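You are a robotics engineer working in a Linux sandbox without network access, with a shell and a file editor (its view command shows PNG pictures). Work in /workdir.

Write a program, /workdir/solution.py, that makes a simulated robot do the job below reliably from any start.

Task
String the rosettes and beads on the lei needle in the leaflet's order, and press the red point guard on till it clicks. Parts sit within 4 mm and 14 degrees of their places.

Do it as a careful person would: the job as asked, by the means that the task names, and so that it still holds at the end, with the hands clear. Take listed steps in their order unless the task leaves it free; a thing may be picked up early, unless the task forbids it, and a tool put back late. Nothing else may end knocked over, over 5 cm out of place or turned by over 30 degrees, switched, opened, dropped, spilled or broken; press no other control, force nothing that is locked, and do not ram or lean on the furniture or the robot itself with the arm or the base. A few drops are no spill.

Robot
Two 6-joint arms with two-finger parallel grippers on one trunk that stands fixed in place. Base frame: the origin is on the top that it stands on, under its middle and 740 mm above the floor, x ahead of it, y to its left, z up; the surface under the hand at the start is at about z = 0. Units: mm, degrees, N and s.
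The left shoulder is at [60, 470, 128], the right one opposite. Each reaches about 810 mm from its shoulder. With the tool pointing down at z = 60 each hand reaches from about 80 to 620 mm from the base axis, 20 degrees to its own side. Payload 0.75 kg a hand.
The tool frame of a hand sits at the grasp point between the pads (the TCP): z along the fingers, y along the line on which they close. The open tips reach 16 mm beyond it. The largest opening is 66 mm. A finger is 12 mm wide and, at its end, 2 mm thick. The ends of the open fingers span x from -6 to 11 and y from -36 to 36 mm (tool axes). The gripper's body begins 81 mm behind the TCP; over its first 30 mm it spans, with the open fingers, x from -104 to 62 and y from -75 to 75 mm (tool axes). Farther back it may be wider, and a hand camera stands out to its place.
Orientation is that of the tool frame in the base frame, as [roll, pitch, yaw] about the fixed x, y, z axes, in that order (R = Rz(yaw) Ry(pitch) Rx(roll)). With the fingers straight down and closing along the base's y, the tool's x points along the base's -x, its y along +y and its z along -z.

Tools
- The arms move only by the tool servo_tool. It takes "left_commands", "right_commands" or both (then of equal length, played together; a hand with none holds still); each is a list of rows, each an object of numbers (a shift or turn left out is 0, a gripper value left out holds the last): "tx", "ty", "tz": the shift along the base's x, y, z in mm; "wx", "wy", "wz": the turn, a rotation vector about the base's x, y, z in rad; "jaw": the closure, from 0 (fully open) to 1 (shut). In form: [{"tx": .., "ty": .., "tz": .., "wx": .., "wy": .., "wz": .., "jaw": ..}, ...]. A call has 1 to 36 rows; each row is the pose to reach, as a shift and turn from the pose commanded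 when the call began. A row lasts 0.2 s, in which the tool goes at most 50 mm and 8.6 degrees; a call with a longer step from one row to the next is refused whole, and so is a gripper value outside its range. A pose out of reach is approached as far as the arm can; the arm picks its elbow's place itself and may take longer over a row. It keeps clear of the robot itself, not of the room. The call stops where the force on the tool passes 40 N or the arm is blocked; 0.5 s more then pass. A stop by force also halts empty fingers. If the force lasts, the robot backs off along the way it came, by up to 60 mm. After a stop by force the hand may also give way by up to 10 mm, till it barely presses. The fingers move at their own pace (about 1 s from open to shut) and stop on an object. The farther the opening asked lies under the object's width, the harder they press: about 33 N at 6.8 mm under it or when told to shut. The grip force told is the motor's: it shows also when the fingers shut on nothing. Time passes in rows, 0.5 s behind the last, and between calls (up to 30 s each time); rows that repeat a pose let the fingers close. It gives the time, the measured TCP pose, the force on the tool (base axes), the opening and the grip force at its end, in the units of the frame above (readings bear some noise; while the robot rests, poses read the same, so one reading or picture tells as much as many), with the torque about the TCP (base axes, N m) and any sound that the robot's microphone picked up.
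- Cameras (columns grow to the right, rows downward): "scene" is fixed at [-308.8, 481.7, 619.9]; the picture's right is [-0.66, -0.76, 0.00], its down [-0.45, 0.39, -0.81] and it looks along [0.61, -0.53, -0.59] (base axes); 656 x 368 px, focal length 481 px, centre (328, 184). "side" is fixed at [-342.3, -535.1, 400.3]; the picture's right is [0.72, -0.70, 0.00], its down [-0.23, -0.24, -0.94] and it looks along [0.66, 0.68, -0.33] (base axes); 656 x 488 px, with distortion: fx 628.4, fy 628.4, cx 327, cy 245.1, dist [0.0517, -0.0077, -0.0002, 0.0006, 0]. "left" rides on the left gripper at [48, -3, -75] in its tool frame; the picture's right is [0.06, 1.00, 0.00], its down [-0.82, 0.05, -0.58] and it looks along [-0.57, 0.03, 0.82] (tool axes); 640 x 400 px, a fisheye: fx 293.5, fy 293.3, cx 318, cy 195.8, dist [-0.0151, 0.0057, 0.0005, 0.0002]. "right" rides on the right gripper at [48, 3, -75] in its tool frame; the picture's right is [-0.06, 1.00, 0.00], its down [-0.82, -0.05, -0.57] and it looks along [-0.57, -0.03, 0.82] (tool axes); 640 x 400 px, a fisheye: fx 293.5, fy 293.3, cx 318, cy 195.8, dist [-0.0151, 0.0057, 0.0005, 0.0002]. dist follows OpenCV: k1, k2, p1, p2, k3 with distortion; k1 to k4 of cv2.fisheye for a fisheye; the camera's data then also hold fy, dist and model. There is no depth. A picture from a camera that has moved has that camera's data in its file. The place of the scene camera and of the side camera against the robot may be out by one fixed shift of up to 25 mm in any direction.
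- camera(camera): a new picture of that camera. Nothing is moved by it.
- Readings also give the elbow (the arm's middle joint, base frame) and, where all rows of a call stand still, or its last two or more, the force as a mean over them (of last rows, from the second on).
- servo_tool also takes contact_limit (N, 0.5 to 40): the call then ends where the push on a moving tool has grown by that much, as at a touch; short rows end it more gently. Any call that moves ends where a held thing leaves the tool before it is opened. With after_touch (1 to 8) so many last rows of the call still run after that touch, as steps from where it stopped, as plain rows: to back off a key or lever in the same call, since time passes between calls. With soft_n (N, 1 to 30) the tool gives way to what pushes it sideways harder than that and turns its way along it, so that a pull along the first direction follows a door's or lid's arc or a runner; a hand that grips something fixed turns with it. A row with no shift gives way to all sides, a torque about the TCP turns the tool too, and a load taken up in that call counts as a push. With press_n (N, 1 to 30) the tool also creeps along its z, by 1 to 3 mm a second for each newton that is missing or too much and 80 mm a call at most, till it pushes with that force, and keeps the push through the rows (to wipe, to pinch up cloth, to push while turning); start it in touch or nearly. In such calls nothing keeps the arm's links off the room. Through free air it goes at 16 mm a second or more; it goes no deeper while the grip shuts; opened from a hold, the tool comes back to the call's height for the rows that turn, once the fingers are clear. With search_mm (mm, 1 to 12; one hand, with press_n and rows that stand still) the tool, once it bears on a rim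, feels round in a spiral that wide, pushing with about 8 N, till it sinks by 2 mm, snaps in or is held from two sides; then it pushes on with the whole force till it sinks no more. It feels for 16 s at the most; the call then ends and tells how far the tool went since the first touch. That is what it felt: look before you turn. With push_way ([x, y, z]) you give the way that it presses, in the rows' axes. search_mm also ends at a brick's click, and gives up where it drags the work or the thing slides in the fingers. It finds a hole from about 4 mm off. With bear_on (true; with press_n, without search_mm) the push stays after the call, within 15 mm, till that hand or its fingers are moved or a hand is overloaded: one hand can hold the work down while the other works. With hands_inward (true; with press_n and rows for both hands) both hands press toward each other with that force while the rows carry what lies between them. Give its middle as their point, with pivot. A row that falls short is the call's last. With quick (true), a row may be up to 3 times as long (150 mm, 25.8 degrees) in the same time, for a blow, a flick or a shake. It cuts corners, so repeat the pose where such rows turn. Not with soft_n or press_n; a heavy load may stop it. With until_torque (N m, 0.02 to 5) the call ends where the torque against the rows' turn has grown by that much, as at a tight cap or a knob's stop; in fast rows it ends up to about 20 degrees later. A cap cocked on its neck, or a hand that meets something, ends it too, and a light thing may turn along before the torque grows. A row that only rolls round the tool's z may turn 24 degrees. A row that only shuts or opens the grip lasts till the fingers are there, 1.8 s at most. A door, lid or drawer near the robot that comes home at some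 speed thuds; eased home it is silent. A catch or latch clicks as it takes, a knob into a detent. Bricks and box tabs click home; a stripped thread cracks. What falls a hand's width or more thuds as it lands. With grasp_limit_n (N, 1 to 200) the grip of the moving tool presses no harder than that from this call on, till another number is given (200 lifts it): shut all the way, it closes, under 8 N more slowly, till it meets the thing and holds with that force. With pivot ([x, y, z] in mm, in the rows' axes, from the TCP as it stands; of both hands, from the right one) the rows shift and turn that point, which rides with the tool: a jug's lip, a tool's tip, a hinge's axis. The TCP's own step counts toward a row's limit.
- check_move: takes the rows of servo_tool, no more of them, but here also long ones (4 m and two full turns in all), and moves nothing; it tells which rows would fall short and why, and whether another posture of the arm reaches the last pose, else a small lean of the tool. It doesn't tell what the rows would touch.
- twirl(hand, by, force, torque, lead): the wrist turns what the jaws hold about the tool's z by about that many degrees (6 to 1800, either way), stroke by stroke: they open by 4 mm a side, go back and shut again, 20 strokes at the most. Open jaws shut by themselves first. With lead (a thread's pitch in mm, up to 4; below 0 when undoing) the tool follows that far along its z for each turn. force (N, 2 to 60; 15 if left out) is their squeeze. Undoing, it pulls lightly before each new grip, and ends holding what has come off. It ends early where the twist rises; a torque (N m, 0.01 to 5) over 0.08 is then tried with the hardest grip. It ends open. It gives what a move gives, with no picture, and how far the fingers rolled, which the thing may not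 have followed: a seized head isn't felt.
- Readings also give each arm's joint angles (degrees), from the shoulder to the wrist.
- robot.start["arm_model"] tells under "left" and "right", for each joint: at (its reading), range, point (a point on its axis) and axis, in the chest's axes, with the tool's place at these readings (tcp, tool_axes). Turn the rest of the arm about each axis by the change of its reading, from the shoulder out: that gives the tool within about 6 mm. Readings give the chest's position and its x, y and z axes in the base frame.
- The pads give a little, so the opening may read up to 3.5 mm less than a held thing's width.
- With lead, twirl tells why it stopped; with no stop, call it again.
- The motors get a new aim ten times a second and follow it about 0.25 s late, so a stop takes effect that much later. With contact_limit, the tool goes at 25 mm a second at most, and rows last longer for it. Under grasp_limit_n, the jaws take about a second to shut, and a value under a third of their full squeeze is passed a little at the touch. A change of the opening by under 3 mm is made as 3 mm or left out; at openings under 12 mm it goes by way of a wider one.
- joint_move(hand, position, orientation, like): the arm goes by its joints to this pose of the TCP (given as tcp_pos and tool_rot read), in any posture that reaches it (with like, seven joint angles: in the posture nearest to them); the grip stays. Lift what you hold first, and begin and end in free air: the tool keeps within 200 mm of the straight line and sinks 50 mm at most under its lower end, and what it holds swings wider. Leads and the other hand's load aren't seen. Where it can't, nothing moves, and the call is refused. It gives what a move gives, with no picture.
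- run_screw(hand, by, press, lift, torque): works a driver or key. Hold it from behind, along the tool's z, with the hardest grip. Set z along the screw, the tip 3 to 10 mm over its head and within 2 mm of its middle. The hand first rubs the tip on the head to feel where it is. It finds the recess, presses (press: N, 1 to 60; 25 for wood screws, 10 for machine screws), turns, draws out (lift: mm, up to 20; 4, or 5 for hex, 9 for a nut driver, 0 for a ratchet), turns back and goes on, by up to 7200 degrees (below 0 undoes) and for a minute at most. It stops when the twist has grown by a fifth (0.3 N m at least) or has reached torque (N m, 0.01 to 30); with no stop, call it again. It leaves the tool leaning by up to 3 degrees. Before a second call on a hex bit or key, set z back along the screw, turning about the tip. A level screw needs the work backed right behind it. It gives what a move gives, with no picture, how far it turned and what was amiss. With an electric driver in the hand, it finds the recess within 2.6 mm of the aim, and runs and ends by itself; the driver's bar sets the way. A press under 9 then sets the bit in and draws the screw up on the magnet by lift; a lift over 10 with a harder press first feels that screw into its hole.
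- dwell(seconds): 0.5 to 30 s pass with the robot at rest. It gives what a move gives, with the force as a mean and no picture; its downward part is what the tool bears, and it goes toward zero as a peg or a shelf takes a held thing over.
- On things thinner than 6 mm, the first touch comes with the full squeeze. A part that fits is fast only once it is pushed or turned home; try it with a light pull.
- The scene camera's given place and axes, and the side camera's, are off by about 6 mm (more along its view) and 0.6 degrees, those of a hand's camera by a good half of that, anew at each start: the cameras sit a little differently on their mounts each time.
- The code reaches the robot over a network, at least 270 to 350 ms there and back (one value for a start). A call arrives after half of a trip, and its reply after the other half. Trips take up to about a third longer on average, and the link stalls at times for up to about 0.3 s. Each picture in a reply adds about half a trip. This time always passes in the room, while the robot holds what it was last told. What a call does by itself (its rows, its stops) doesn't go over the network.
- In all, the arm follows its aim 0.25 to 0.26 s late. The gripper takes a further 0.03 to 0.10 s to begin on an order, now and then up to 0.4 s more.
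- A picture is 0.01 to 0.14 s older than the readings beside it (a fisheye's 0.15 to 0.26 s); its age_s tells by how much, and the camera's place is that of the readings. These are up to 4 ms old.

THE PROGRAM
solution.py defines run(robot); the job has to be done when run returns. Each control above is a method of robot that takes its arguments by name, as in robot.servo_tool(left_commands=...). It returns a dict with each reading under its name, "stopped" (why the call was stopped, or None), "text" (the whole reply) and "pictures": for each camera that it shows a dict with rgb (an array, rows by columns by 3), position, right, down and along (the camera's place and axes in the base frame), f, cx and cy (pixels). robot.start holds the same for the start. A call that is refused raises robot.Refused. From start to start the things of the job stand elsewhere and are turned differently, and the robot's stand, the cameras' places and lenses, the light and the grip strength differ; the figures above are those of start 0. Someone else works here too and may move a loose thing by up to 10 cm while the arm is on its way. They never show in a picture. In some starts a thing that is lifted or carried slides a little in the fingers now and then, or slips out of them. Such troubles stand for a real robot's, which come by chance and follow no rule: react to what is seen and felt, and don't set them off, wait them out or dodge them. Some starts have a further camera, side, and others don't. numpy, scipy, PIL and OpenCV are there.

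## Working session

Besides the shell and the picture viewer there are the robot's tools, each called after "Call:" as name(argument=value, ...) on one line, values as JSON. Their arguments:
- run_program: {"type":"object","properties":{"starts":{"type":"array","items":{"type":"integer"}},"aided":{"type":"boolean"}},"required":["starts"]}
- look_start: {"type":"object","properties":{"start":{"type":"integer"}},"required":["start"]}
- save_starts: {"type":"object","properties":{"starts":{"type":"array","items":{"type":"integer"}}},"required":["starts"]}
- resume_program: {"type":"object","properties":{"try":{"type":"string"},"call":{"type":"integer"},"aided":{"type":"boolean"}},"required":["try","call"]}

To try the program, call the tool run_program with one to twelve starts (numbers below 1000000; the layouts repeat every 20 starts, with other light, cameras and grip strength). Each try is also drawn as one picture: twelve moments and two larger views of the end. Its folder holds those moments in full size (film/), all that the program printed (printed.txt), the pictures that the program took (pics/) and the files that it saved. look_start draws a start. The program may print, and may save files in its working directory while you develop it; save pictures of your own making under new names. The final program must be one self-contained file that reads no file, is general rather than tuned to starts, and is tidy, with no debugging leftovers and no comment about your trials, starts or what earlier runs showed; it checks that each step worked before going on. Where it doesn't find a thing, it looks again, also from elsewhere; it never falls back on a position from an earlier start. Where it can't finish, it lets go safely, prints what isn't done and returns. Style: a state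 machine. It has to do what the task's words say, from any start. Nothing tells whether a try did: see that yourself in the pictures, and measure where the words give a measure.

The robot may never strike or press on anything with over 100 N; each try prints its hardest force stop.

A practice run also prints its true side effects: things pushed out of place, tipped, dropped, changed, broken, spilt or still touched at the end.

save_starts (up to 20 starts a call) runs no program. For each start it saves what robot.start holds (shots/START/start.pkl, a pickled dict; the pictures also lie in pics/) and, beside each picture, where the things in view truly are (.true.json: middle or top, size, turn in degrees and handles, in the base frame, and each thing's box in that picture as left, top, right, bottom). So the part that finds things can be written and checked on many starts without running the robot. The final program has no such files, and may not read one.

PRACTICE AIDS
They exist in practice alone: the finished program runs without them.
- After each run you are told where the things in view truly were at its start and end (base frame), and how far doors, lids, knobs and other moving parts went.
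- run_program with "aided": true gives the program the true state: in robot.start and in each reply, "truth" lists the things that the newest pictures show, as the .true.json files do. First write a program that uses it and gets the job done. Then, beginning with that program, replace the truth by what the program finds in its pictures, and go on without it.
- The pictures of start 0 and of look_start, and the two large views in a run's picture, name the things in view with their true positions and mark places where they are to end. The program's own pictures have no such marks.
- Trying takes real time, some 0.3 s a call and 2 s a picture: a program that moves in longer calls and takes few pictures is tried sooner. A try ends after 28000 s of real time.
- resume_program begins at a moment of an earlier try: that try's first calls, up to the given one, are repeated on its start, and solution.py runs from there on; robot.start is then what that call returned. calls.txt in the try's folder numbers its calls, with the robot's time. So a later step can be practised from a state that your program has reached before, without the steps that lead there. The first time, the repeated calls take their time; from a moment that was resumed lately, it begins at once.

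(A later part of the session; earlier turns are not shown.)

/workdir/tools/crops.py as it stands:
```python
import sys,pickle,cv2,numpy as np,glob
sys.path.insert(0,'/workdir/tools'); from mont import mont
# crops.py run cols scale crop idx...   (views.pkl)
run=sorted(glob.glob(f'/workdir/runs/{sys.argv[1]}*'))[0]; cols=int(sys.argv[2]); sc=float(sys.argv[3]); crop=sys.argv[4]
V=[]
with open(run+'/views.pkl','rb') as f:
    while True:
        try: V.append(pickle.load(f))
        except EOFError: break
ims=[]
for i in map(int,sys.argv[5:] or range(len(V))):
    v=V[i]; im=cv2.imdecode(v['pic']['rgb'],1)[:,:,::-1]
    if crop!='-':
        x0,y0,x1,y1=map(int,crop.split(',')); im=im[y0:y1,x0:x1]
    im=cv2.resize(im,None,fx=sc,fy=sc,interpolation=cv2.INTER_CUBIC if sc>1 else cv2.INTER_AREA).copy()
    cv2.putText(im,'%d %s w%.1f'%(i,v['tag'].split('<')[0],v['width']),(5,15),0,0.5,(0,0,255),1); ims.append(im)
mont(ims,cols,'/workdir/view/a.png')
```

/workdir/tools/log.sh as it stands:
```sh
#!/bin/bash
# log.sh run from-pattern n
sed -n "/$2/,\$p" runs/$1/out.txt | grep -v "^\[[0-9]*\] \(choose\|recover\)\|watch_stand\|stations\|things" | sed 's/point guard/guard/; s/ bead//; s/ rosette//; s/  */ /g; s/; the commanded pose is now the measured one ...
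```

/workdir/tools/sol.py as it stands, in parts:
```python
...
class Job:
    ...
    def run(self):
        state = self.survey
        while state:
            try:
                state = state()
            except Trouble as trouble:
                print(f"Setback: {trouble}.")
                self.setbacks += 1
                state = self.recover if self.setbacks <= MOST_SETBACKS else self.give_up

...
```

Call:
run_program(starts=[21,22,23,24,25,26,27,29,30,33,34,35], aided=true)

```text
start 21: the program ran to its end; ended at 1520 s after 950 calls; force stops 0; side effects: none; picture: runs/025_start21/film.png
truly, at the start (base frame, mm): large black bead middle [260.0, -324.0, 20.0], turned 178.0 degrees; blue rosette middle [230.0, 185.0, 21.0], turned -90.0 degrees; purple bead middle [327.0, -453.0, 7.0], turned 57.0 degrees; pink rosette middle [230.0, 25.0, 21.0], turned -90.0 degrees; green bead middle [204.0, -455.0, 7.0], turned -148.0 degrees; white rosette middle [230.0, 105.0, 21.0], turned -90.0 degrees; large black bead middle [282.0, -401.0, 20.0], turned 93.0 degrees; pink rosette middle [320.0, 105.0, 21.0], turned -90.0 degrees; purple bead middle [394.0, -68.0, 16.0], turned 31.0 degrees; white rosette middle [320.0, 185.0, 21.0], turned -90.0 degrees; green bead middle [339.0, -261.0, 16.0], turned -116.0 degrees; blue rosette middle [320.0, 25.0, 21.0], turned -90.0 degrees; point guard middle [343.0, -98.0, 16.0], turned 85.0 degrees; needle stand middle [260.0, -100.0, 103.0], turned -90.0 degrees; lei needle board middle [295.0, -100.0, 12.0], turned -90.0 degrees; lei leaflet middle [557.0, -145.0, 133.0], turned -93.0 degrees
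truly, at the end (base frame, mm): large black bead middle [259.0, -99.0, 119.0], turned 94.0 degrees; blue rosette middle [259.0, -99.0, 178.0], turned 87.0 degrees; purple bead middle [259.0, -98.0, 72.0], turned 74.0 degrees; pink rosette middle [259.0, -98.0, 83.0], turned -97.0 degrees; green bead middle [259.0, -99.0, 167.0], turned 90.0 degrees; white rosette middle [259.0, -98.0, 156.0], turned -2.0 degrees; large black bead middle [259.0, -98.0, 46.0], turned 22.0 degrees; pink rosette middle [259.0, -98.0, 134.0], turned 87.0 degrees; purple bead middle [259.0, -99.0, 145.0], turned 49.0 degrees; white rosette middle [259.0, -98.0, 104.0], turned 174.0 degrees; green bead middle [259.0, -98.0, 94.0], turned 21.0 degrees; blue rosette middle [259.0, -98.0, 61.0], turned -61.0 degrees; point guard middle [259.0, -99.0, 198.0], turned 111.0 degrees; teal t-shirt middle [515.0, -656.0, 28.0], its own corners (two of the hem, then the upper outer ends) [[452.0, -638.0, 2.0], [481.0, -725.0, 2.0], [511.0, -752.0, 1.0], [471.0, -574.0, 1.0]], the middle of its top edge [615.0, -677.0, 2.0], 20% lying open
The lei is strung and the point guard has clicked on.

start 22: the program ran to its end; ended at 1363 s after 875 calls; force stops 0; side effects: none; picture: runs/025_start22/film.png
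truly, at the start (base frame, mm): large black bead middle [125.0, -100.0, 20.0], turned 176.0 degrees; blue rosette middle [180.0, 285.0, 21.0], turned -90.0 degrees; purple bead middle [119.0, -171.0, 16.0], turned -127.0 degrees; pink rosette middle [180.0, 125.0, 21.0], turned -90.0 degrees; green bead middle [138.0, -265.0, 16.0], turned 48.0 degrees; white rosette middle [180.0, 205.0, 21.0], turned -90.0 degrees; large black bead middle [303.0, -313.0, 20.0], turned 49.0 degrees; pink rosette middle [270.0, 205.0, 21.0], turned -90.0 degrees; purple bead middle [287.0, -148.0, 16.0], turned 96.0 degrees; white rosette middle [270.0, 285.0, 21.0], turned -90.0 degrees; green bead middle [372.0, -94.0, 16.0], turned -106.0 degrees; blue rosette middle [270.0, 125.0, 21.0], turned -90.0 degrees; point guard middle [338.0, -46.0, 16.0], turned 77.0 degrees; lei leaflet middle [512.0, 97.0, 133.0], turned -94.0 degrees; lei needle board middle [245.0, 0.0, 12.0], turned -90.0 degrees; needle stand middle [210.0, 0.0, 103.0], turned -90.0 degrees
truly, at the end (base frame, mm): large black bead middle [209.0, 1.0, 46.0], turned 141.0 degrees; blue rosette middle [210.0, 1.0, 61.0], turned 71.0 degrees; purple bead middle [209.0, 0.0, 145.0], turned 163.0 degrees; pink rosette middle [210.0, 0.0, 134.0], turned -79.0 degrees; green bead middle [210.0, 0.0, 94.0], turned -24.0 degrees; white rosette middle [209.0, 1.0, 156.0], turned 88.0 degrees; large black bead middle [210.0, 0.0, 119.0], turned -61.0 degrees; pink rosette middle [209.0, 0.0, 83.0], turned -85.0 degrees; purple bead middle [209.0, 0.0, 72.0], turned -131.0 degrees; white rosette middle [209.0, 1.0, 104.0], turned -88.0 degrees; green bead middle [209.0, 0.0, 167.0], turned -18.0 degrees; blue rosette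 middle [209.0, 0.0, 178.0], turned 8.0 degrees; point guard middle [209.0, 1.0, 198.0], turned 62.0 degrees; teal t-shirt middle [465.0, -556.0, 28.0], its own corners (two of the hem, then the upper outer ends) [[402.0, -538.0, 2.0], [431.0, -625.0, 2.0], [461.0, -652.0, 1.0], [421.0, -474.0, 1.0]], the middle of its top edge [565.0, -577.0, 2.0], 20% lying open; folded teal t-shirt middle [90.0, -725.0, 31.0], turned -89.0 degrees; folded teal t-shirt middle [100.0, -721.0, 10.0], turned -91.0 degrees
The lei is strung and the point guard has clicked on.

start 23: the program ran to its end; ended at 1200 s after 758 calls; force stops 0; side effects: none; picture: runs/025_start23/film.png
truly, at the start (base frame, mm): large black bead middle [196.0, -35.0, 20.0], turned -171.0 degrees; blue rosette middle [180.0, 335.0, 21.0], turned -90.0 degrees; purple bead middle [291.0, -185.0, 16.0], turned -131.0 degrees; pink rosette middle [180.0, 175.0, 21.0], turned -90.0 degrees; green bead middle [116.0, -227.0, 16.0], turned -31.0 degrees; white rosette middle [180.0, 255.0, 21.0], turned -90.0 degrees; large black bead middle [349.0, -244.0, 20.0], turned 166.0 degrees; pink rosette middle [270.0, 255.0, 21.0], turned -90.0 degrees; purple bead middle [290.0, -43.0, 16.0], turned -67.0 degrees; white rosette middle [270.0, 335.0, 21.0], turned -90.0 degrees; green bead middle [389.0, 49.0, 7.0], turned 14.0 degrees; blue rosette middle [270.0, 175.0, 21.0], turned -90.0 degrees; point guard middle [274.0, -108.0, 16.0], turned 125.0 degrees; lei leaflet middle [519.0, 52.0, 133.0], turned -90.0 degrees; needle stand middle [210.0, 50.0, 103.0], turned -90.0 degrees; lei needle board middle [245.0, 50.0, 12.0], turned -90.0 degrees
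truly, at the end (base frame, mm): large black bead middle [210.0, 50.0, 119.0], turned -177.0 degrees; blue rosette middle [209.0, 50.0, 178.0], turned 91.0 degrees; purple bead middle [209.0, 50.0, 72.0], turned 29.0 degrees; pink rosette middle [210.0, 51.0, 83.0], turned -112.0 degrees; green bead middle [209.0, 50.0, 94.0], turned -115.0 degrees; white rosette middle [209.0, 50.0, 104.0], turned -180.0 degrees; large black bead middle [210.0, 50.0, 46.0], turned -39.0 degrees; pink rosette middle [209.0, 50.0, 134.0], turned 6.0 degrees; purple bead middle [210.0, 50.0, 145.0], turned -62.0 degrees; white rosette middle [210.0, 50.0, 156.0], turned 1.0 degrees; green bead middle [209.0, 50.0, 167.0], turned -9.0 degrees; blue rosette middle [210.0, 51.0, 61.0], turned -87.0 degrees; point guard middle [210.0, 50.0, 198.0], turned -95.0 degrees; teal t-shirt middle [465.0, -506.0, 28.0], its own corners (two of the hem, then the upper outer ends) [[402.0, -488.0, 2.0], [431.0, -575.0, 2.0], [461.0, -602.0, 1.0], [421.0, -424.0, 1.0]], the middle of its top edge [565.0, -527.0, 2.0], 20% lying open; folded teal t-shirt middle [90.0, -675.0, 31.0], turned -89.0 degrees; folded teal t-shirt middle [100.0, -671.0, 10.0], turned -91.0 degrees
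The lei is strung and the point guard has clicked on.

start 24: the program ran to its end; ended at 1763 s after 943 calls; force stops 0; side effects: none; picture: runs/025_start24/film.png
truly, at the start (base frame, mm): large black bead middle [72.0, -231.0, 11.0], turned 55.0 degrees; blue rosette middle [180.0, 235.0, 21.0], turned -90.0 degrees; purple bead middle [296.0, -290.0, 16.0], turned 99.0 degrees; pink rosette middle [180.0, 75.0, 21.0], turned -90.0 degrees; green bead middle [102.0, -334.0, 7.0], turned 91.0 degrees; white rosette middle [180.0, 155.0, 21.0], turned -90.0 degrees; large black bead middle [117.0, -117.0, 20.0], turned 29.0 degrees; pink rosette middle [270.0, 155.0, 21.0], turned -90.0 degrees; purple bead middle [356.0, -267.0, 16.0], turned 179.0 degrees; white rosette middle [270.0, 235.0, 21.0], turned -90.0 degrees; green bead middle [326.0, -39.0, 16.0], turned 101.0 degrees; blue rosette middle [270.0, 75.0, 21.0], turned -90.0 degrees; point guard middle [311.0, -97.0, 16.0], turned 152.0 degrees; lei leaflet middle [498.0, -85.0, 133.0], turned -91.0 degrees; lei needle board middle [245.0, -50.0, 12.0], turned -90.0 degrees; needle stand middle [210.0, -50.0, 103.0], turned -90.0 degrees
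truly, at the end (base frame, mm): large black bead middle [210.0, -49.0, 119.0], turned 86.0 degrees; blue rosette middle [180.0, 235.0, 21.0], turned -90.0 degrees; purple bead middle [210.0, -50.0, 145.0], turned -119.0 degrees; pink rosette middle [210.0, -50.0, 134.0], turned -91.0 degrees; green bead middle [102.0, -334.0, 7.0], turned 91.0 degrees; white rosette middle [210.0, -49.0, 104.0], turned -55.0 degrees; large black bead middle [210.0, -49.0, 46.0], turned 44.0 degrees; pink rosette middle [210.0, -49.0, 83.0], turned -85.0 degrees; purple bead middle [210.0, -49.0, 72.0], turned -99.0 degrees; white rosette middle [270.0, 235.0, 21.0], turned -90.0 degrees; green bead middle [210.0, -50.0, 94.0], turned 44.0 degrees; blue rosette middle [210.0, -49.0, 61.0], turned -37.0 degrees; point guard middle [310.0, -98.0, 16.0], turned -133.0 degrees; teal t-shirt middle [465.0, -606.0, 28.0], its own corners (two of the hem, then the upper outer ends) [[402.0, -588.0, 2.0], [431.0, -675.0, 2.0], [461.0, -702.0, 1.0], [421.0, -524.0, 1.0]], the middle of its top edge [565.0, -627.0, 2.0], 20% lying open
Not done: stringing white rosette, green bead, blue rosette, point guard; pressing the point guard home.

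start 25: the program ran to its end; ended at 1277 s after 787 calls; force stops 0; side effects: none; picture: runs/025_start25/film.png
truly, at the start (base frame, mm): large black bead middle [284.0, -320.0, 20.0], turned -108.0 degrees; blue rosette middle [180.0, 285.0, 21.0], turned -90.0 degrees; purple bead middle [84.0, 131.0, 7.0], turned 125.0 degrees; pink rosette middle [180.0, 125.0, 21.0], turned -90.0 degrees; green bead middle [154.0, -317.0, 16.0], turned -97.0 degrees; white rosette middle [180.0, 205.0, 21.0], turned -90.0 degrees; large black bead middle [334.0, -273.0, 20.0], turned 25.0 degrees; pink rosette middle [270.0, 205.0, 21.0], turned -90.0 degrees; purple bead middle [368.0, -163.0, 16.0], turned -47.0 degrees; white rosette middle [270.0, 285.0, 21.0], turned -90.0 degrees; green bead middle [345.0, 48.0, 16.0], turned -77.0 degrees; blue rosette middle [270.0, 125.0, 21.0], turned -90.0 degrees; point guard middle [291.0, 38.0, 16.0], turned 32.0 degrees; lei leaflet middle [508.0, -83.0, 133.0], turned -93.0 degrees; lei needle board middle [245.0, 0.0, 12.0], turned -90.0 degrees; needle stand middle [210.0, 0.0, 103.0], turned -90.0 degrees
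truly, at the end (base frame, mm): large black bead middle [209.0, 1.0, 119.0], turned 41.0 degrees; blue rosette middle [208.0, 1.0, 178.0], turned -176.0 degrees; purple bead middle [209.0, 1.0, 72.0], turned 115.0 degrees; pink rosette middle [209.0, 1.0, 83.0], turned -108.0 degrees; green bead middle [209.0, 2.0, 167.0], turned 99.0 degrees; white rosette middle [209.0, 1.0, 104.0], turned -178.0 degrees; large black bead middle [209.0, 2.0, 46.0], turned 133.0 degrees; pink rosette middle [209.0, 1.0, 134.0], turned 90.0 degrees; purple bead middle [208.0, 2.0, 145.0], turned -6.0 degrees; white rosette middle [209.0, 1.0, 156.0], turned 2.0 degrees; green bead middle [208.0, 1.0, 94.0], turned -19.0 degrees; blue rosette middle [209.0, 2.0, 61.0], turned -111.0 degrees; point guard middle [209.0, 1.0, 198.0], turned 136.0 degrees; teal t-shirt middle [465.0, -556.0, 28.0], its own corners (two of the hem, then the upper outer ends) [[402.0, -538.0, 2.0], [431.0, -625.0, 2.0], [461.0, -652.0, 1.0], [421.0, -474.0, 1.0]], the middle of its top edge [565.0, -577.0, 2.0], 20% lying open; folded teal t-shirt middle [90.0, -725.0, 31.0], turned -89.0 degrees; folded teal t-shirt middle [100.0, -721.0, 10.0], turned -91.0 degrees
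The lei is strung and the point guard has clicked on.

start 26: the program ran to its end; ended at 1268 s after 790 calls; force stops 0; side effects: none; picture: runs/025_start26/film.png
truly, at the start (base frame, mm): large black bead middle [283.0, -262.0, 20.0], turned -97.0 degrees; blue rosette middle [180.0, 335.0, 21.0], turned -90.0 degrees; purple bead middle [136.0, -76.0, 16.0], turned -66.0 degrees; pink rosette middle [180.0, 175.0, 21.0], turned -90.0 degrees; green bead middle [76.0, -238.0, 7.0], turned -2.0 degrees; white rosette middle [180.0, 255.0, 21.0], turned -90.0 degrees; large black bead middle [232.0, -144.0, 20.0], turned 170.0 degrees; pink rosette middle [270.0, 255.0, 21.0], turned -90.0 degrees; purple bead middle [363.0, 107.0, 16.0], turned 43.0 degrees; white rosette middle [270.0, 335.0, 21.0], turned -90.0 degrees; green bead middle [366.0, -55.0, 16.0], turned 82.0 degrees; blue rosette middle [270.0, 175.0, 21.0], turned -90.0 degrees; point guard middle [242.0, -98.0, 16.0], turned 107.0 degrees; lei leaflet middle [524.0, 101.0, 133.0], turned -89.0 degrees; lei needle board middle [245.0, 50.0, 12.0], turned -90.0 degrees; needle stand middle [210.0, 50.0, 103.0], turned -90.0 degrees
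truly, at the end (base frame, mm): large black bead middle [210.0, 51.0, 46.0], turned -171.0 degrees; blue rosette middle [209.0, 50.0, 178.0], turned 91.0 degrees; purple bead middle [209.0, 49.0, 145.0], turned -93.0 degrees; pink rosette middle [210.0, 51.0, 83.0], turned -96.0 degrees; green bead middle [211.0, 50.0, 94.0], turned -82.0 degrees; white rosette middle [210.0, 51.0, 104.0], turned 176.0 degrees; large black bead middle [209.0, 50.0, 119.0], turned -105.0 degrees; pink rosette middle [210.0, 50.0, 134.0], turned 4.0 degrees; purple bead middle [209.0, 50.0, 72.0], turned 88.0 degrees; white rosette middle [210.0, 50.0, 156.0], turned 3.0 degrees; green bead middle [209.0, 50.0, 167.0], turned 91.0 degrees; blue rosette middle [209.0, 50.0, 61.0], turned -84.0 degrees; point guard middle [210.0, 50.0, 198.0], turned -87.0 degrees; teal t-shirt middle [465.0, -506.0, 28.0], its own corners (two of the hem, then the upper outer ends) [[402.0, -488.0, 2.0], [431.0, -575.0, 2.0], [461.0, -602.0, 1.0], [421.0, -424.0, 1.0]], the middle of its top edge [565.0, -527.0, 2.0], 20% lying open; folded teal t-shirt middle [90.0, -675.0, 31.0], turned -89.0 degrees; folded teal t-shirt middle [100.0, -671.0, 10.0], turned -91.0 degrees
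The lei is strung and the point guard has clicked on.

start 27: the program ran to its end; ended at 1470 s after 831 calls; force stops 0; side effects: none; picture: runs/025_start27/film.png
truly, at the start (base frame, mm): large black bead middle [123.0, -216.0, 11.0], turned 54.0 degrees; blue rosette middle [230.0, 235.0, 21.0], turned -90.0 degrees; purple bead middle [180.0, 111.0, 16.0], turned -137.0 degrees; pink rosette middle [230.0, 75.0, 21.0], turned -90.0 degrees; green bead middle [149.0, -369.0, 9.0], turned -163.0 degrees; white rosette middle [230.0, 155.0, 21.0], turned -90.0 degrees; large black bead middle [110.0, -60.0, 11.0], turned 123.0 degrees; pink rosette middle [320.0, 155.0, 21.0], turned -90.0 degrees; purple bead middle [379.0, -160.0, 16.0], turned 103.0 degrees; white rosette middle [320.0, 235.0, 21.0], turned -90.0 degrees; green bead middle [373.0, 38.0, 16.0], turned 145.0 degrees; blue rosette middle [320.0, 75.0, 21.0], turned -90.0 degrees; point guard middle [334.0, -214.0, 16.0], turned 140.0 degrees; lei leaflet middle [556.0, 25.0, 133.0], turned -95.0 degrees; needle stand middle [260.0, -50.0, 103.0], turned -90.0 degrees; lei needle board middle [295.0, -50.0, 12.0], turned -90.0 degrees
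truly, at the end (base frame, mm): large black bead middle [260.0, -50.0, 46.0], turned -21.0 degrees; blue rosette middle [229.0, 235.0, 21.0], turned -90.0 degrees; purple bead middle [259.0, -50.0, 72.0], turned -113.0 degrees; pink rosette middle [259.0, -50.0, 135.0], turned 0.0 degrees; green bead middle [149.0, -369.0, 9.0], turned -163.0 degrees; white rosette middle [229.0, 155.0, 21.0], turned -90.0 degrees; large black bead middle [260.0, -49.0, 120.0], turned 115.0 degrees; pink rosette middle [260.0, -50.0, 83.0], turned -82.0 degrees; purple bead middle [379.0, -160.0, 16.0], turned 103.0 degrees; white rosette middle [259.0, -50.0, 105.0], turned -98.0 degrees; green bead middle [259.0, -50.0, 94.0], turned 131.0 degrees; blue rosette middle [259.0, -50.0, 61.0], turned -71.0 degrees; point guard middle [334.0, -214.0, 16.0], turned 140.0 degrees; teal t-shirt middle [515.0, -606.0, 28.0], its own corners (two of the hem, then the upper outer ends) [[452.0, -588.0, 2.0], [481.0, -675.0, 2.0], [511.0, -702.0, 1.0], [471.0, -524.0, 1.0]], the middle of its top edge [615.0, -627.0, 2.0], 20% lying open; folded teal t-shirt middle [140.0, -775.0, 31.0], turned -89.0 degrees
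Not done: stringing pink rosette, purple bead, white rosette, green bead, blue rosette, point guard; pressing the point guard home.

start 29: the program ran to its end; ended at 1412 s after 858 calls; force stops 0; side effects: none; picture: runs/025_start29/film.png
truly, at the start (base frame, mm): large black bead middle [124.0, -108.0, 20.0], turned 38.0 degrees; blue rosette middle [180.0, 335.0, 21.0], turned -90.0 degrees; purple bead middle [171.0, -44.0, 16.0], turned -105.0 degrees; pink rosette middle [180.0, 175.0, 21.0], turned -90.0 degrees; green bead middle [127.0, -251.0, 16.0], turned 120.0 degrees; white rosette middle [180.0, 255.0, 21.0], turned -90.0 degrees; large black bead middle [228.0, -268.0, 20.0], turned -40.0 degrees; pink rosette middle [270.0, 255.0, 21.0], turned -90.0 degrees; purple bead middle [353.0, 64.0, 16.0], turned 119.0 degrees; white rosette middle [270.0, 335.0, 21.0], turned -90.0 degrees; green bead middle [291.0, 58.0, 16.0], turned -80.0 degrees; blue rosette middle [270.0, 175.0, 21.0], turned -90.0 degrees; point guard middle [389.0, -106.0, 7.0], turned -40.0 degrees; needle stand middle [210.0, 50.0, 103.0], turned -90.0 degrees; lei needle board middle [245.0, 50.0, 12.0], turned -90.0 degrees; lei leaflet middle [524.0, 40.0, 133.0], turned -90.0 degrees
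truly, at the end (base frame, mm): large black bead middle [209.0, 50.0, 46.0], turned -60.0 degrees; blue rosette middle [209.0, 50.0, 178.0], turned 62.0 degrees; purple bead middle [209.0, 50.0, 145.0], turned -122.0 degrees; pink rosette middle [209.0, 50.0, 83.0], turned -103.0 degrees; green bead middle [209.0, 51.0, 94.0], turned 20.0 degrees; white rosette middle [210.0, 50.0, 104.0], turned -176.0 degrees; large black bead middle [209.0, 50.0, 119.0], turned -107.0 degrees; pink rosette middle [209.0, 50.0, 134.0], turned 3.0 degrees; purple bead middle [210.0, 50.0, 72.0], turned -176.0 degrees; white rosette middle [209.0, 50.0, 156.0], turned 0.0 degrees; green bead middle [210.0, 51.0, 167.0], turned 44.0 degrees; blue rosette middle [209.0, 50.0, 61.0], turned -97.0 degrees; point guard middle [209.0, 50.0, 198.0], turned -73.0 degrees; teal t-shirt middle [465.0, -506.0, 28.0], its own corners (two of the hem, then the upper outer ends) [[402.0, -488.0, 2.0], [431.0, -575.0, 2.0], [461.0, -602.0, 1.0], [421.0, -424.0, 1.0]], the middle of its top edge [565.0, -527.0, 2.0], 20% lying open; folded teal t-shirt middle [90.0, -675.0, 31.0], turned -89.0 degrees; folded teal t-shirt middle [100.0, -671.0, 10.0], turned -91.0 degrees
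The lei is strung and the point guard has clicked on.

start 30: the program ran to its end; ended at 1176 s after 741 calls; force stops 0; side effects: none; picture: runs/025_start30/film.png
truly, at the start (base frame, mm): large black bead middle [279.0, -36.0, 20.0], turned -148.0 degrees; blue rosette middle [280.0, 335.0, 21.0], turned -90.0 degrees; purple bead middle [323.0, -83.0, 16.0], turned -19.0 degrees; pink rosette middle [280.0, 175.0, 21.0], turned -90.0 degrees; green bead middle [267.0, -301.0, 7.0], turned -38.0 degrees; white rosette middle [280.0, 255.0, 21.0], turned -90.0 degrees; large black bead middle [445.0, -190.0, 20.0], turned 97.0 degrees; pink rosette middle [370.0, 255.0, 21.0], turned -90.0 degrees; purple bead middle [380.0, -71.0, 16.0], turned -13.0 degrees; white rosette middle [370.0, 335.0, 21.0], turned -90.0 degrees; green bead middle [412.0, 72.0, 16.0], turned 146.0 degrees; blue rosette middle [370.0, 175.0, 21.0], turned -90.0 degrees; point guard middle [418.0, -9.0, 16.0], turned -104.0 degrees; needle stand middle [310.0, 50.0, 103.0], turned -90.0 degrees; lei needle board middle [345.0, 50.0, 12.0], turned -90.0 degrees; lei leaflet middle [618.0, 21.0, 133.0], turned -94.0 degrees
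truly, at the end (base frame, mm): large black bead middle [309.0, 50.0, 46.0], turned 135.0 degrees; blue rosette middle [310.0, 51.0, 178.0], turned -177.0 degrees; purple bead middle [309.0, 50.0, 72.0], turned -5.0 degrees; pink rosette middle [309.0, 50.0, 83.0], turned -95.0 degrees; green bead middle [309.0, 50.0, 94.0], turned 91.0 degrees; white rosette middle [310.0, 50.0, 104.0], turned 180.0 degrees; large black bead middle [310.0, 51.0, 119.0], turned 144.0 degrees; pink rosette middle [309.0, 51.0, 134.0], turned -93.0 degrees; purple bead middle [309.0, 51.0, 145.0], turned -3.0 degrees; white rosette middle [309.0, 51.0, 156.0], turned -1.0 degrees; green bead middle [310.0, 50.0, 167.0], turned -138.0 degrees; blue rosette middle [310.0, 50.0, 61.0], turned -95.0 degrees; point guard middle [310.0, 50.0, 198.0], turned -135.0 degrees; folded teal t-shirt middle [190.0, -675.0, 31.0], turned -89.0 degrees; folded teal t-shirt middle [200.0, -671.0, 10.0], turned -91.0 degrees; teal t-shirt middle [565.0, -506.0, 28.0], its own corners (two of the hem, then the upper outer ends) [[502.0, -488.0, 2.0], [531.0, -575.0, 2.0], [561.0, -602.0, 1.0], [521.0, -424.0, 1.0]], the middle of its top edge [665.0, -527.0, 2.0], 20% lying open
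The lei is strung and the point guard has clicked on.

start 33: the program ran to its end; ended at 1864 s after 1023 calls; force stops 0; side effects: strung green1 on the floor; picture: runs/025_start33/film.png
truly, at the start (base frame, mm): large black bead middle [332.0, -358.0, 20.0], turned 150.0 degrees; blue rosette middle [280.0, 185.0, 21.0], turned -90.0 degrees; purple bead middle [230.0, -182.0, 16.0], turned 88.0 degrees; pink rosette middle [280.0, 25.0, 21.0], turned -90.0 degrees; green bead middle [199.0, -490.0, 7.0], turned -2.0 degrees; white rosette middle [280.0, 105.0, 21.0], turned -90.0 degrees; large black bead middle [223.0, -273.0, 20.0], turned 128.0 degrees; pink rosette middle [370.0, 105.0, 21.0], turned -90.0 degrees; purple bead middle [486.0, -151.0, 7.0], turned 18.0 degrees; white rosette middle [370.0, 185.0, 21.0], turned -90.0 degrees; green bead middle [453.0, -248.0, 16.0], turned -112.0 degrees; blue rosette middle [370.0, 25.0, 21.0], turned -90.0 degrees; point guard middle [403.0, -88.0, 16.0], turned -7.0 degrees; needle stand middle [310.0, -100.0, 103.0], turned -90.0 degrees; lei needle board middle [345.0, -100.0, 12.0], turned -90.0 degrees; lei leaflet middle [620.0, -58.0, 133.0], turned -90.0 degrees
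truly, at the end (base frame, mm): large black bead middle [310.0, -99.0, 46.0], turned -29.0 degrees; blue rosette middle [280.0, 185.0, 21.0], turned -90.0 degrees; purple bead middle [311.0, -99.0, 72.0], turned 154.0 degrees; pink rosette middle [310.0, -99.0, 83.0], turned -88.0 degrees; green bead middle [-230.0, 224.0, -731.0], turned -41.0 degrees; white rosette middle [310.0, -100.0, 104.0], turned -86.0 degrees; large black bead middle [310.0, -100.0, 119.0], turned -43.0 degrees; pink rosette middle [310.0, -99.0, 134.0], turned -105.0 degrees; purple bead middle [311.0, -99.0, 145.0], turned 24.0 degrees; white rosette middle [310.0, -99.0, 156.0], turned -110.0 degrees; green bead middle [311.0, -99.0, 94.0], turned -58.0 degrees; blue rosette middle [310.0, -99.0, 61.0], turned -88.0 degrees; point guard middle [403.0, -90.0, 16.0], turned -94.0 degrees; teal t-shirt middle [565.0, -656.0, 28.0], its own corners (two of the hem, then the upper outer ends) [[502.0, -638.0, 2.0], [531.0, -725.0, 2.0], [561.0, -752.0, 1.0], [521.0, -574.0, 1.0]], the middle of its top edge [665.0, -677.0, 2.0], 20% lying open
Not done: stringing green bead, blue rosette, point guard; pressing the point guard home.

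start 34: the program ran to its end; ended at 1392 s after 916 calls; force stops 0; side effects: none; picture: runs/025_start34/film.png
truly, at the start (base frame, mm): large black bead middle [340.0, -265.0, 11.0], turned 124.0 degrees; blue rosette middle [130.0, 285.0, 21.0], turned -90.0 degrees; purple bead middle [87.0, -109.0, 16.0], turned 178.0 degrees; pink rosette middle [130.0, 125.0, 21.0], turned -90.0 degrees; green bead middle [115.0, -264.0, 16.0], turned -112.0 degrees; white rosette middle [130.0, 205.0, 21.0], turned -90.0 degrees; large black bead middle [281.0, -261.0, 20.0], turned 115.0 degrees; pink rosette middle [220.0, 205.0, 21.0], turned -90.0 degrees; purple bead middle [314.0, 24.0, 16.0], turned 172.0 degrees; white rosette middle [220.0, 285.0, 21.0], turned -90.0 degrees; green bead middle [256.0, -29.0, 16.0], turned 12.0 degrees; blue rosette middle [220.0, 125.0, 21.0], turned -90.0 degrees; point guard middle [235.0, -185.0, 16.0], turned 162.0 degrees; lei leaflet middle [462.0, 106.0, 133.0], turned -85.0 degrees; lei needle board middle [195.0, 0.0, 12.0], turned -90.0 degrees; needle stand middle [160.0, 0.0, 103.0], turned -90.0 degrees
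truly, at the end (base frame, mm): large black bead middle [160.0, 0.0, 119.0], turned 60.0 degrees; blue rosette middle [160.0, 1.0, 178.0], turned 93.0 degrees; purple bead middle [160.0, 0.0, 145.0], turned 162.0 degrees; pink rosette middle [160.0, 0.0, 134.0], turned -176.0 degrees; green bead middle [160.0, 0.0, 167.0], turned 95.0 degrees; white rosette middle [160.0, 1.0, 156.0], turned 93.0 degrees; large black bead middle [159.0, 0.0, 46.0], turned 61.0 degrees; pink rosette middle [160.0, 0.0, 83.0], turned -88.0 degrees; purple bead middle [160.0, 0.0, 72.0], turned 137.0 degrees; white rosette middle [160.0, 0.0, 104.0], turned -88.0 degrees; green bead middle [160.0, 0.0, 94.0], turned -9.0 degrees; blue rosette middle [160.0, 0.0, 61.0], turned -80.0 degrees; point guard middle [160.0, 0.0, 198.0], turned -74.0 degrees; teal t-shirt middle [415.0, -556.0, 28.0], its own corners (two of the hem, then the upper outer ends) [[352.0, -538.0, 2.0], [381.0, -625.0, 2.0], [411.0, -652.0, 1.0], [371.0, -474.0, 1.0]], the middle of its top edge [515.0, -577.0, 2.0], 20% lying open
The lei is strung and the point guard has clicked on.

start 35: the program ran to its end; ended at 969 s after 591 calls; force stops 0; side effects: none; picture: runs/025_start35/film.png
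truly, at the start (base frame, mm): large black bead middle [472.0, -227.0, 20.0], turned -166.0 degrees; blue rosette middle [280.0, 335.0, 21.0], turned -90.0 degrees; purple bead middle [205.0, -134.0, 7.0], turned -127.0 degrees; pink rosette middle [280.0, 175.0, 21.0], turned -90.0 degrees; green bead middle [152.0, -266.0, 7.0], turned 15.0 degrees; white rosette middle [280.0, 255.0, 21.0], turned -90.0 degrees; large black bead middle [358.0, -304.0, 11.0], turned -156.0 degrees; pink rosette middle [370.0, 255.0, 21.0], turned -90.0 degrees; purple bead middle [408.0, 95.0, 16.0], turned 81.0 degrees; white rosette middle [370.0, 335.0, 21.0], turned -90.0 degrees; green bead middle [359.0, -52.0, 16.0], turned -151.0 degrees; blue rosette middle [370.0, 175.0, 21.0], turned -90.0 degrees; point guard middle [355.0, -156.0, 16.0], turned -176.0 degrees; needle stand middle [310.0, 50.0, 103.0], turned -90.0 degrees; lei needle board middle [345.0, 50.0, 12.0], turned -90.0 degrees; lei leaflet middle [596.0, 21.0, 133.0], turned -90.0 degrees
truly, at the end (base frame, mm): large black bead middle [309.0, 50.0, 46.0], turned 164.0 degrees; blue rosette middle [278.0, 335.0, 21.0], turned -90.0 degrees; purple bead middle [308.0, -92.0, 16.0], turned -125.0 degrees; pink rosette middle [309.0, 50.0, 83.0], turned -96.0 degrees; green bead middle [309.0, 50.0, 94.0], turned -145.0 degrees; white rosette middle [298.0, 194.0, 17.0], turned 163.0 degrees; large black bead middle [309.0, 50.0, 120.0], turned 150.0 degrees; pink rosette middle [309.0, 51.0, 135.0], turned -94.0 degrees; purple bead middle [309.0, 50.0, 72.0], turned 152.0 degrees; white rosette middle [309.0, 50.0, 105.0], turned -4.0 degrees; green bead middle [358.0, -51.0, 16.0], turned -151.0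 degrees; blue rosette middle [309.0, 50.0, 61.0], turned -93.0 degrees; point guard middle [354.0, -154.0, 16.0], turned 95.0 degrees; folded teal t-shirt middle [190.0, -675.0, 31.0], turned -89.0 degrees; folded teal t-shirt middle [200.0, -671.0, 10.0], turned -91.0 degrees; teal t-shirt middle [565.0, -506.0, 28.0], its own corners (two of the hem, then the upper outer ends) [[502.0, -488.0, 2.0], [531.0, -575.0, 2.0], [561.0, -602.0, 1.0], [521.0, -424.0, 1.0]], the middle of its top edge [665.0, -527.0, 2.0], 20% lying open
Not done: stringing purple bead, white rosette, green bead, blue rosette, point guard; pressing the point guard home.
```

```bash
cd /workdir; for s in 21 22 23 24 25 26 27 29 30 33 34 35; do echo "== $s $(grep 'real time' runs/025_start$s/out.txt)"; grep ">>>" runs/025_start$s/out.txt | grep -v "is on the needle\|has clicked\|Not done" | sed 's/>>> //; s/Setback: //' | cut -c1-90 | uniq -c | sed 's/^ *//' | head -12; done
```

```text
== 21 real time 3295 cpu 52
1 the left arm was stopped in row 4 (left hand): the held thing left the tool; the commanded
1 the blue rosette does not show between the fingers.
1 The blue rosette has slipped out of the fingers.
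1 the right arm was stopped in row 3 (right hand): the held thing left the tool; the command
1 The blue rosette has slipped out of the fingers.
1 the left arm was stopped in row 3 (left hand): the held thing left the tool; the commanded
1 the pink rosette does not show between the fingers.
1 The pink rosette has slipped out of the fingers.
1 the left arm was stopped in row 1 (left hand): the held thing left the tool; the commanded
== 22 real time 3243 cpu 52
1 the needle's point does not show clearly.
1 the left arm was stopped in row 4 (left hand): the held thing left the tool; the commanded
1 the blue rosette does not show between the fingers.
1 The blue rosette has slipped out of the fingers.
1 the black bead has moved.
1 the blue rosette is no longer where it was.
== 23 real time 3006 cpu 42
== 24 real time 3156 cpu 81
13 the white rosette is not in sight.
== 25 real time 3086 cpu 45
1 the left arm was stopped in row 4 (left hand): the held thing left the tool; the commanded
1 the pink rosette does not show between the fingers.
1 The pink rosette has slipped out of the fingers.
== 26 real time 3219 cpu 42
== 27 real time 2664 cpu 83
1 the left arm was stopped in row 1 (left hand): the held thing left the tool; the commanded
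1 The pink rosette has slipped out of the fingers.
12 the pink rosette is not in sight.
== 29 real time 3529 cpu 46
1 the left arm was stopped in row 12 (left hand): the held thing left the tool; the commande
1 the blue rosette does not show between the fingers.
1 The blue rosette has slipped out of the fingers.
1 the blue rosette does not show between the fingers.
1 The blue rosette has slipped out of the fingers.
== 30 real time 2785 cpu 40
== 33 real time 3449 cpu 77
1 the right arm was stopped in row 17 (right hand): the held thing left the tool; the comman
1 The green bead has slipped out of the fingers.
12 the green bead is not in sight.
== 34 real time 3478 cpu 54
1 the right arm was stopped in row 13 (right hand): the held thing left the tool; the comman
1 The green bead has slipped out of the fingers.
1 the green bead has moved.
1 the green bead is no longer where it was.
1 the left arm was stopped in row 5 (left hand): the held thing left the tool; the commanded
1 the pink rosette does not show between the fingers.
1 The pink rosette has slipped out of the fingers.
== 35 real time 2083 cpu 38
1 the left arm was stopped in row 18 (left hand): the held thing left the tool; the commande
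1 the white rosette does not show between the fingers.
1 The white rosette has slipped out of the fingers.
1 the black bead is no longer where it was.
13 the right hand has no clear way to [309.  50. 258.].
```

```bash
cd /workdir && for s in 21 22 25 27 29 33 34 35; do echo "== $s"; grep -B4 -A7 "stopped [a-z]* in row\|stopped stopped" runs/025_start$s/out.txt | grep "width\|call \|check_hold\|^--" | sed 's/stopped stopped in row//; s/(left hand): the held thing left the tool; the commanded pose is now the measured one/L/; s/(right hand): the held thing left the tool; the commanded pose is now the measured one/R/; s/  */ /g' | cut -c1-135 ; done
```

```text
== 21
 call 143 heard None 4 L w 25.9 F [-0.5 0.2 -0.8] at [233.54 189.55 62.62]
 width 25.9 squeeze 0.1 held [-2.02 0. 11.8 ] wanted [-2. 0. 12.84]
 check_hold v[45] blue rosette: NONE None
 check_hold v[45] blue rosette: NONE None
--
 call 178 heard None 3 R w 0.0 F [0. 2.4 0.5] at [310.92 24. 49.23]
 width 0.0 squeeze 0.1 held [ 0.73 -0. 11.39] wanted [-2. 0. 12.84]
--
 call 518 heard None 3 L w 27.4 F [ 0.5 -0.6 -1.7] at [313.63 103.67 48.19]
 width 27.4 squeeze 0.2 held [-1.78 0. 11.52] wanted [-2. 0. 12.84]
 check_hold v[101] pink rosette: NONE None
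 check_hold v[101] pink rosette: NONE None
--
 call 550 heard None 1 L w 30.7 F [ 0.7 -1.1 0.6] at [310.54 114.94 34.03]
 width 30.7 squeeze 5.0 held None wanted [-2. 0. 12.84]
== 22
 call 184 heard None 4 L w 8.4 F [-0.2 0.7 -0.5] at [274.6 133.17 59.53]
 width 8.4 squeeze 0.1 held [-1.39 0. 12.82] wanted [-2. 0. 12.84]
 check_hold v[55] blue rosette: NONE None
 check_hold v[55] blue rosette: NONE None
== 25
 call 433 heard None 4 L w 19.7 F [-0.1 0.4 -0.5] at [266.93 211.31 60.38]
 width 19.7 squeeze 0.0 held [-2.72 0. 11.64] wanted [-2. 0. 12.84]
 check_hold v[87] pink rosette: NONE None
 check_hold v[87] pink rosette: NONE None
== 27
 width 33.4 squeeze 7.7 held [-1.88 0. 11.57] wanted [-2. 0. 12.84]
 check_hold v[87] pink rosette: d[-1. -3.4 -0.9] tilt 8 fit 0.39 n[36] m[1] s0.98 | err [-1.9 4.9 1.7] true [258. -52. 241.] tilt 5
 call 432 heard None 1 L w 0.0 F [ 0.3 -1.5 0.1] at [264.92 -35.3 209.83]
== 29
 width 46.6 squeeze 8.8 held [-2.41 0. 11.53] wanted [-2. 0. 12.84]
 call 644 heard thud 12 L w 28.5 F [ 0.1 0.4 -1.1] at [198.82 309.58 127.26]
 check_hold v[115] blue rosette: NONE None
 check_hold v[115] blue rosette: NONE None
 check_hold v[115] blue rosette: NONE None
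== 33
 width 16.6 squeeze 22.1 held [-1.77 -0. 13.24] wanted [-2.7 0. 13.59]
 call 623 heard thud 17 R w 0.0 F [ 0.6 -0.8 -1.5] at [ 284.04 -230.89 239.24]
 call 624 heard thud stopped None w 14.0 F [ 0.8 1. -0.2] at [ 283.93 -230.79 239.44]
 call 625 heard thud stopped None w 14.0 F [-0.7 -0.9 -1.2] at [ 283.77 -232.46 269.67]
== 34
 width 16.6 squeeze 21.6 held [-3.3 -0. 12.62] wanted [-2.7 0. 13.59]
 call 296 heard thud 13 R w 0.3 F [0. 0.5 0.1] at [ 109.75 -190.75 147.66]
--
 width 34.6 squeeze 6.1 held [-0.97 0. 11.33] wanted [-2. 0. 12.84]
 call 509 heard None 5 L w 20.8 F [ 2.3 0. -1.1] at [122.54 126.02 147.04]
 check_hold v[98] pink rosette: NONE None
 check_hold v[98] pink rosette: NONE None
 check_hold v[98] pink rosette: NONE None
== 35
 width 35.4 squeeze 6.7 held [-2.16 0. 10.89] wanted [-2. 0. 12.84]
 call 352 heard thud 18 L w 23.8 F [ 1.2 -0.1 -1.6] at [288.26 187.07 239.62]
 check_hold v[75] white rosette: NONE None
 check_hold v[75] white rosette: d[-1.9 -3.6 0.7] tilt 15 fit 0.29 n[17] m[1] s1.01 | err [ 4.3 -135.9 225.6] true [299. 194. 17.] tilt
```

```bash
cd /workdir && for s in 21 22 23 24 25 26 27 29 30 33 34 35; do echo "== $s: $(awk '/inspect [0-9]+ /{k=$4" "$5" "$6" "$7} /width/{ if (k ~ /rosette/) printf "%s w%s s%s | ", k, $2, $4}' runs/025_start$s/out.txt | sed 's/ rosette//g; s/left/L/g; s/right/R/g')"; done; sed -n 135,146p runs/025_start21/calls.txt; tools/log.sh 025_start21 "inspect 1 " 14
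```

```text
== 21: blue L h-150 w25.9 s0.1 | blue R h15 w0.0 s0.1 | blue R h105 w35.5 s5.4 | pink L h-60 w46.6 s9.7 | white L h30 w35.0 s6.0 | pink L h30 w27.4 s0.2 | pink L h30 w30.7 s5.0 | pink L h121 w35.5 s5.2 | white L h-150 w34.3 s6.7 | blue L h117 w35.0 s6.1 | 
== 22: blue L h-105 w8.4 s0.1 | blue L h75 w35.8 s5.7 | pink L h-105 w36.6 s5.4 | white L h-105 w36.0 s6.2 | pink L h-105 w36.4 s6.3 | white L h75 w36.8 s5.9 | blue L h169 w36.8 s5.9 | 
== 23: blue L h-30 w46.8 s8.0 | pink L h-30 w34.8 s6.8 | white L h60 w33.8 s7.0 | pink L h-120 w35.3 s5.6 | white L h-120 w35.5 s5.5 | blue L h150 w34.8 s6.3 | 
== 24: blue L h-105 w36.9 s5.5 | pink L h-105 w36.7 s6.3 | white L h-105 w37.6 s5.1 | pink L h-105 w36.7 s5.4 | 
== 25: blue L h-30 w35.2 s7.5 | pink L h-30 w36.4 s5.8 | white L h60 w35.9 s6.2 | pink L h-120 w19.7 s0.0 | pink L h148 w36.6 s6.0 | white L h-120 w35.9 s6.6 | blue L h60 w36.4 s5.8 | 
== 26: blue L h-30 w46.2 s9.6 | pink L h-30 w34.7 s7.5 | white L h60 w34.6 s6.8 | pink L h-120 w34.6 s7.5 | white L h-120 w34.7 s7.4 | blue L h150 w46.3 s10.0 | 
== 27: blue L h-105 w33.4 s7.6 | pink L h-105 w34.2 s7.0 | white L h-105 w33.4 s8.7 | pink L h-105 w33.4 s7.7 | 
== 29: blue L h-30 w46.1 s10.0 | pink L h-30 w34.6 s6.7 | white L h60 w33.9 s7.7 | pink L h-120 w34.2 s7.2 | white L h-120 w34.2 s7.7 | blue L h150 w46.6 s8.8 | blue L h60 w16.6 s0.1 | blue L h150 w34.7 s6.3 | 
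== 30: blue L h-15 w35.8 s6.0 | pink L h-15 w34.7 s6.7 | white L h75 w35.6 s6.6 | pink L h-15 w36.4 s5.3 | white L h-105 w34.7 s6.5 | blue L h75 w35.6 s6.1 | 
== 33: blue R h15 w34.6 s7.9 | pink R h15 w34.6 s7.0 | white R h15 w34.6 s7.3 | pink R h30 w35.3 s6.8 | white L h-180 w35.3 s7.1 | white R h30 w34.9 s6.6 | 
== 34: blue L h-120 w34.6 s6.4 | pink L h-120 w34.6 s6.0 | white L h-120 w34.6 s6.4 | pink L h-120 w34.6 s6.1 | pink L h90 w35.8 s4.9 | pink L h-30 w35.5 s5.2 | white L h60 w33.9 s6.1 | blue L h60 w34.6 s6.3 | 
== 35: blue L h-15 w35.0 s6.7 | pink L h-15 w35.0 s7.0 | white L h75 w35.4 s6.7 | white L h-105 w35.0 s7.0 | pink L h-15 w46.2 s7.1 | 
135 243.9 s servo_tool
136 244.9 s servo_tool
137 246.0 s servo_tool
138 247.0 s servo_tool
139 248.0 s servo_tool
140 251.2 s servo_tool
141 252.2 s servo_tool
142 253.3 s servo_tool
143 255.0 s servo_tool
144 256.6 s servo_tool
145 262.5 s servo_tool
146 268.1 s servo_tool
[121] inspect 1 blue left h-150 l30 u30.0 [233 184 22]
 inspect v[41, 42] blue: d[1.4 0.8 -0.4] tilt 1 fit 0.32 n[55, 53] m[1, 1] s1.00 | err [4 -0.7 0.9] true [230 185 21] tilt 0
 take v[43] blue: d[-0.2 -0.1 0] tilt 0 fit 0.09 n[48] m[1] s1.00 | err [3.8 -0.8 0.9] true [230 185 21] tilt 0
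 lower 128-139 short 0.0 start [-3 6 41] lag 7>10 entry 0.38 after 0.38 end [0.1 -0.1 -0.4] Fz 1.3 rot 1.2
 call 143 heard None stopped stopped in row 4 (left hand): the held thing left the tool w 25.9 F [-0.5 0.2 -0.8] at [233.54 189.55 62.62]
 width 25.9 squeeze 0.1 held [-2.02 0 11.8] wanted [-2 0 12.84]
>>> Setback: the left arm was stopped in row 4 (left hand): the held thing left the tool.
[147] thread 1 
 check_hold v[45] blue: NONE None
 check_hold v[45] blue: NONE None
 check_hold v[45] blue: NONE None
 check_hold v[45] blue: NONE None
>>> Setback: the blue does not show between the fingers.
>>> The blue has slipped out of the fingers.
```

```bash
cd /workdir && ls runs/025_start21/pics | sed -n 95,125p | tr '\n' ' '; ls runs/025_start21/film; python3 tools/crops.py 025_start21 3 1 - 43 44 45 46 47 48
```

```text
155_left.json 155_left.png 176_left.json 176_left.png 178_left.json 178_left.png 187_right.json 187_right.png 189_right.json 189_right.png 191_right.json 191_right.png 217_right.json 217_right.png 219_right.json 219_right.png 222_right.json 222_right.png 224_right.json 224_right.png 226_right.json 226_right.png 228_right.json 228_right.png 230_right.json 230_right.png 233_right.json 233_right.png 235_right.json 235_right.png 254_right.json 00_0s.png
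01_36s.png
02_106s.png
03_157s.png
04_247s.png
05_347s.png
06_536s.png
07_736s.png
08_908s.png
09_1062s.png
10_1306s.png
11_1520s.png
```

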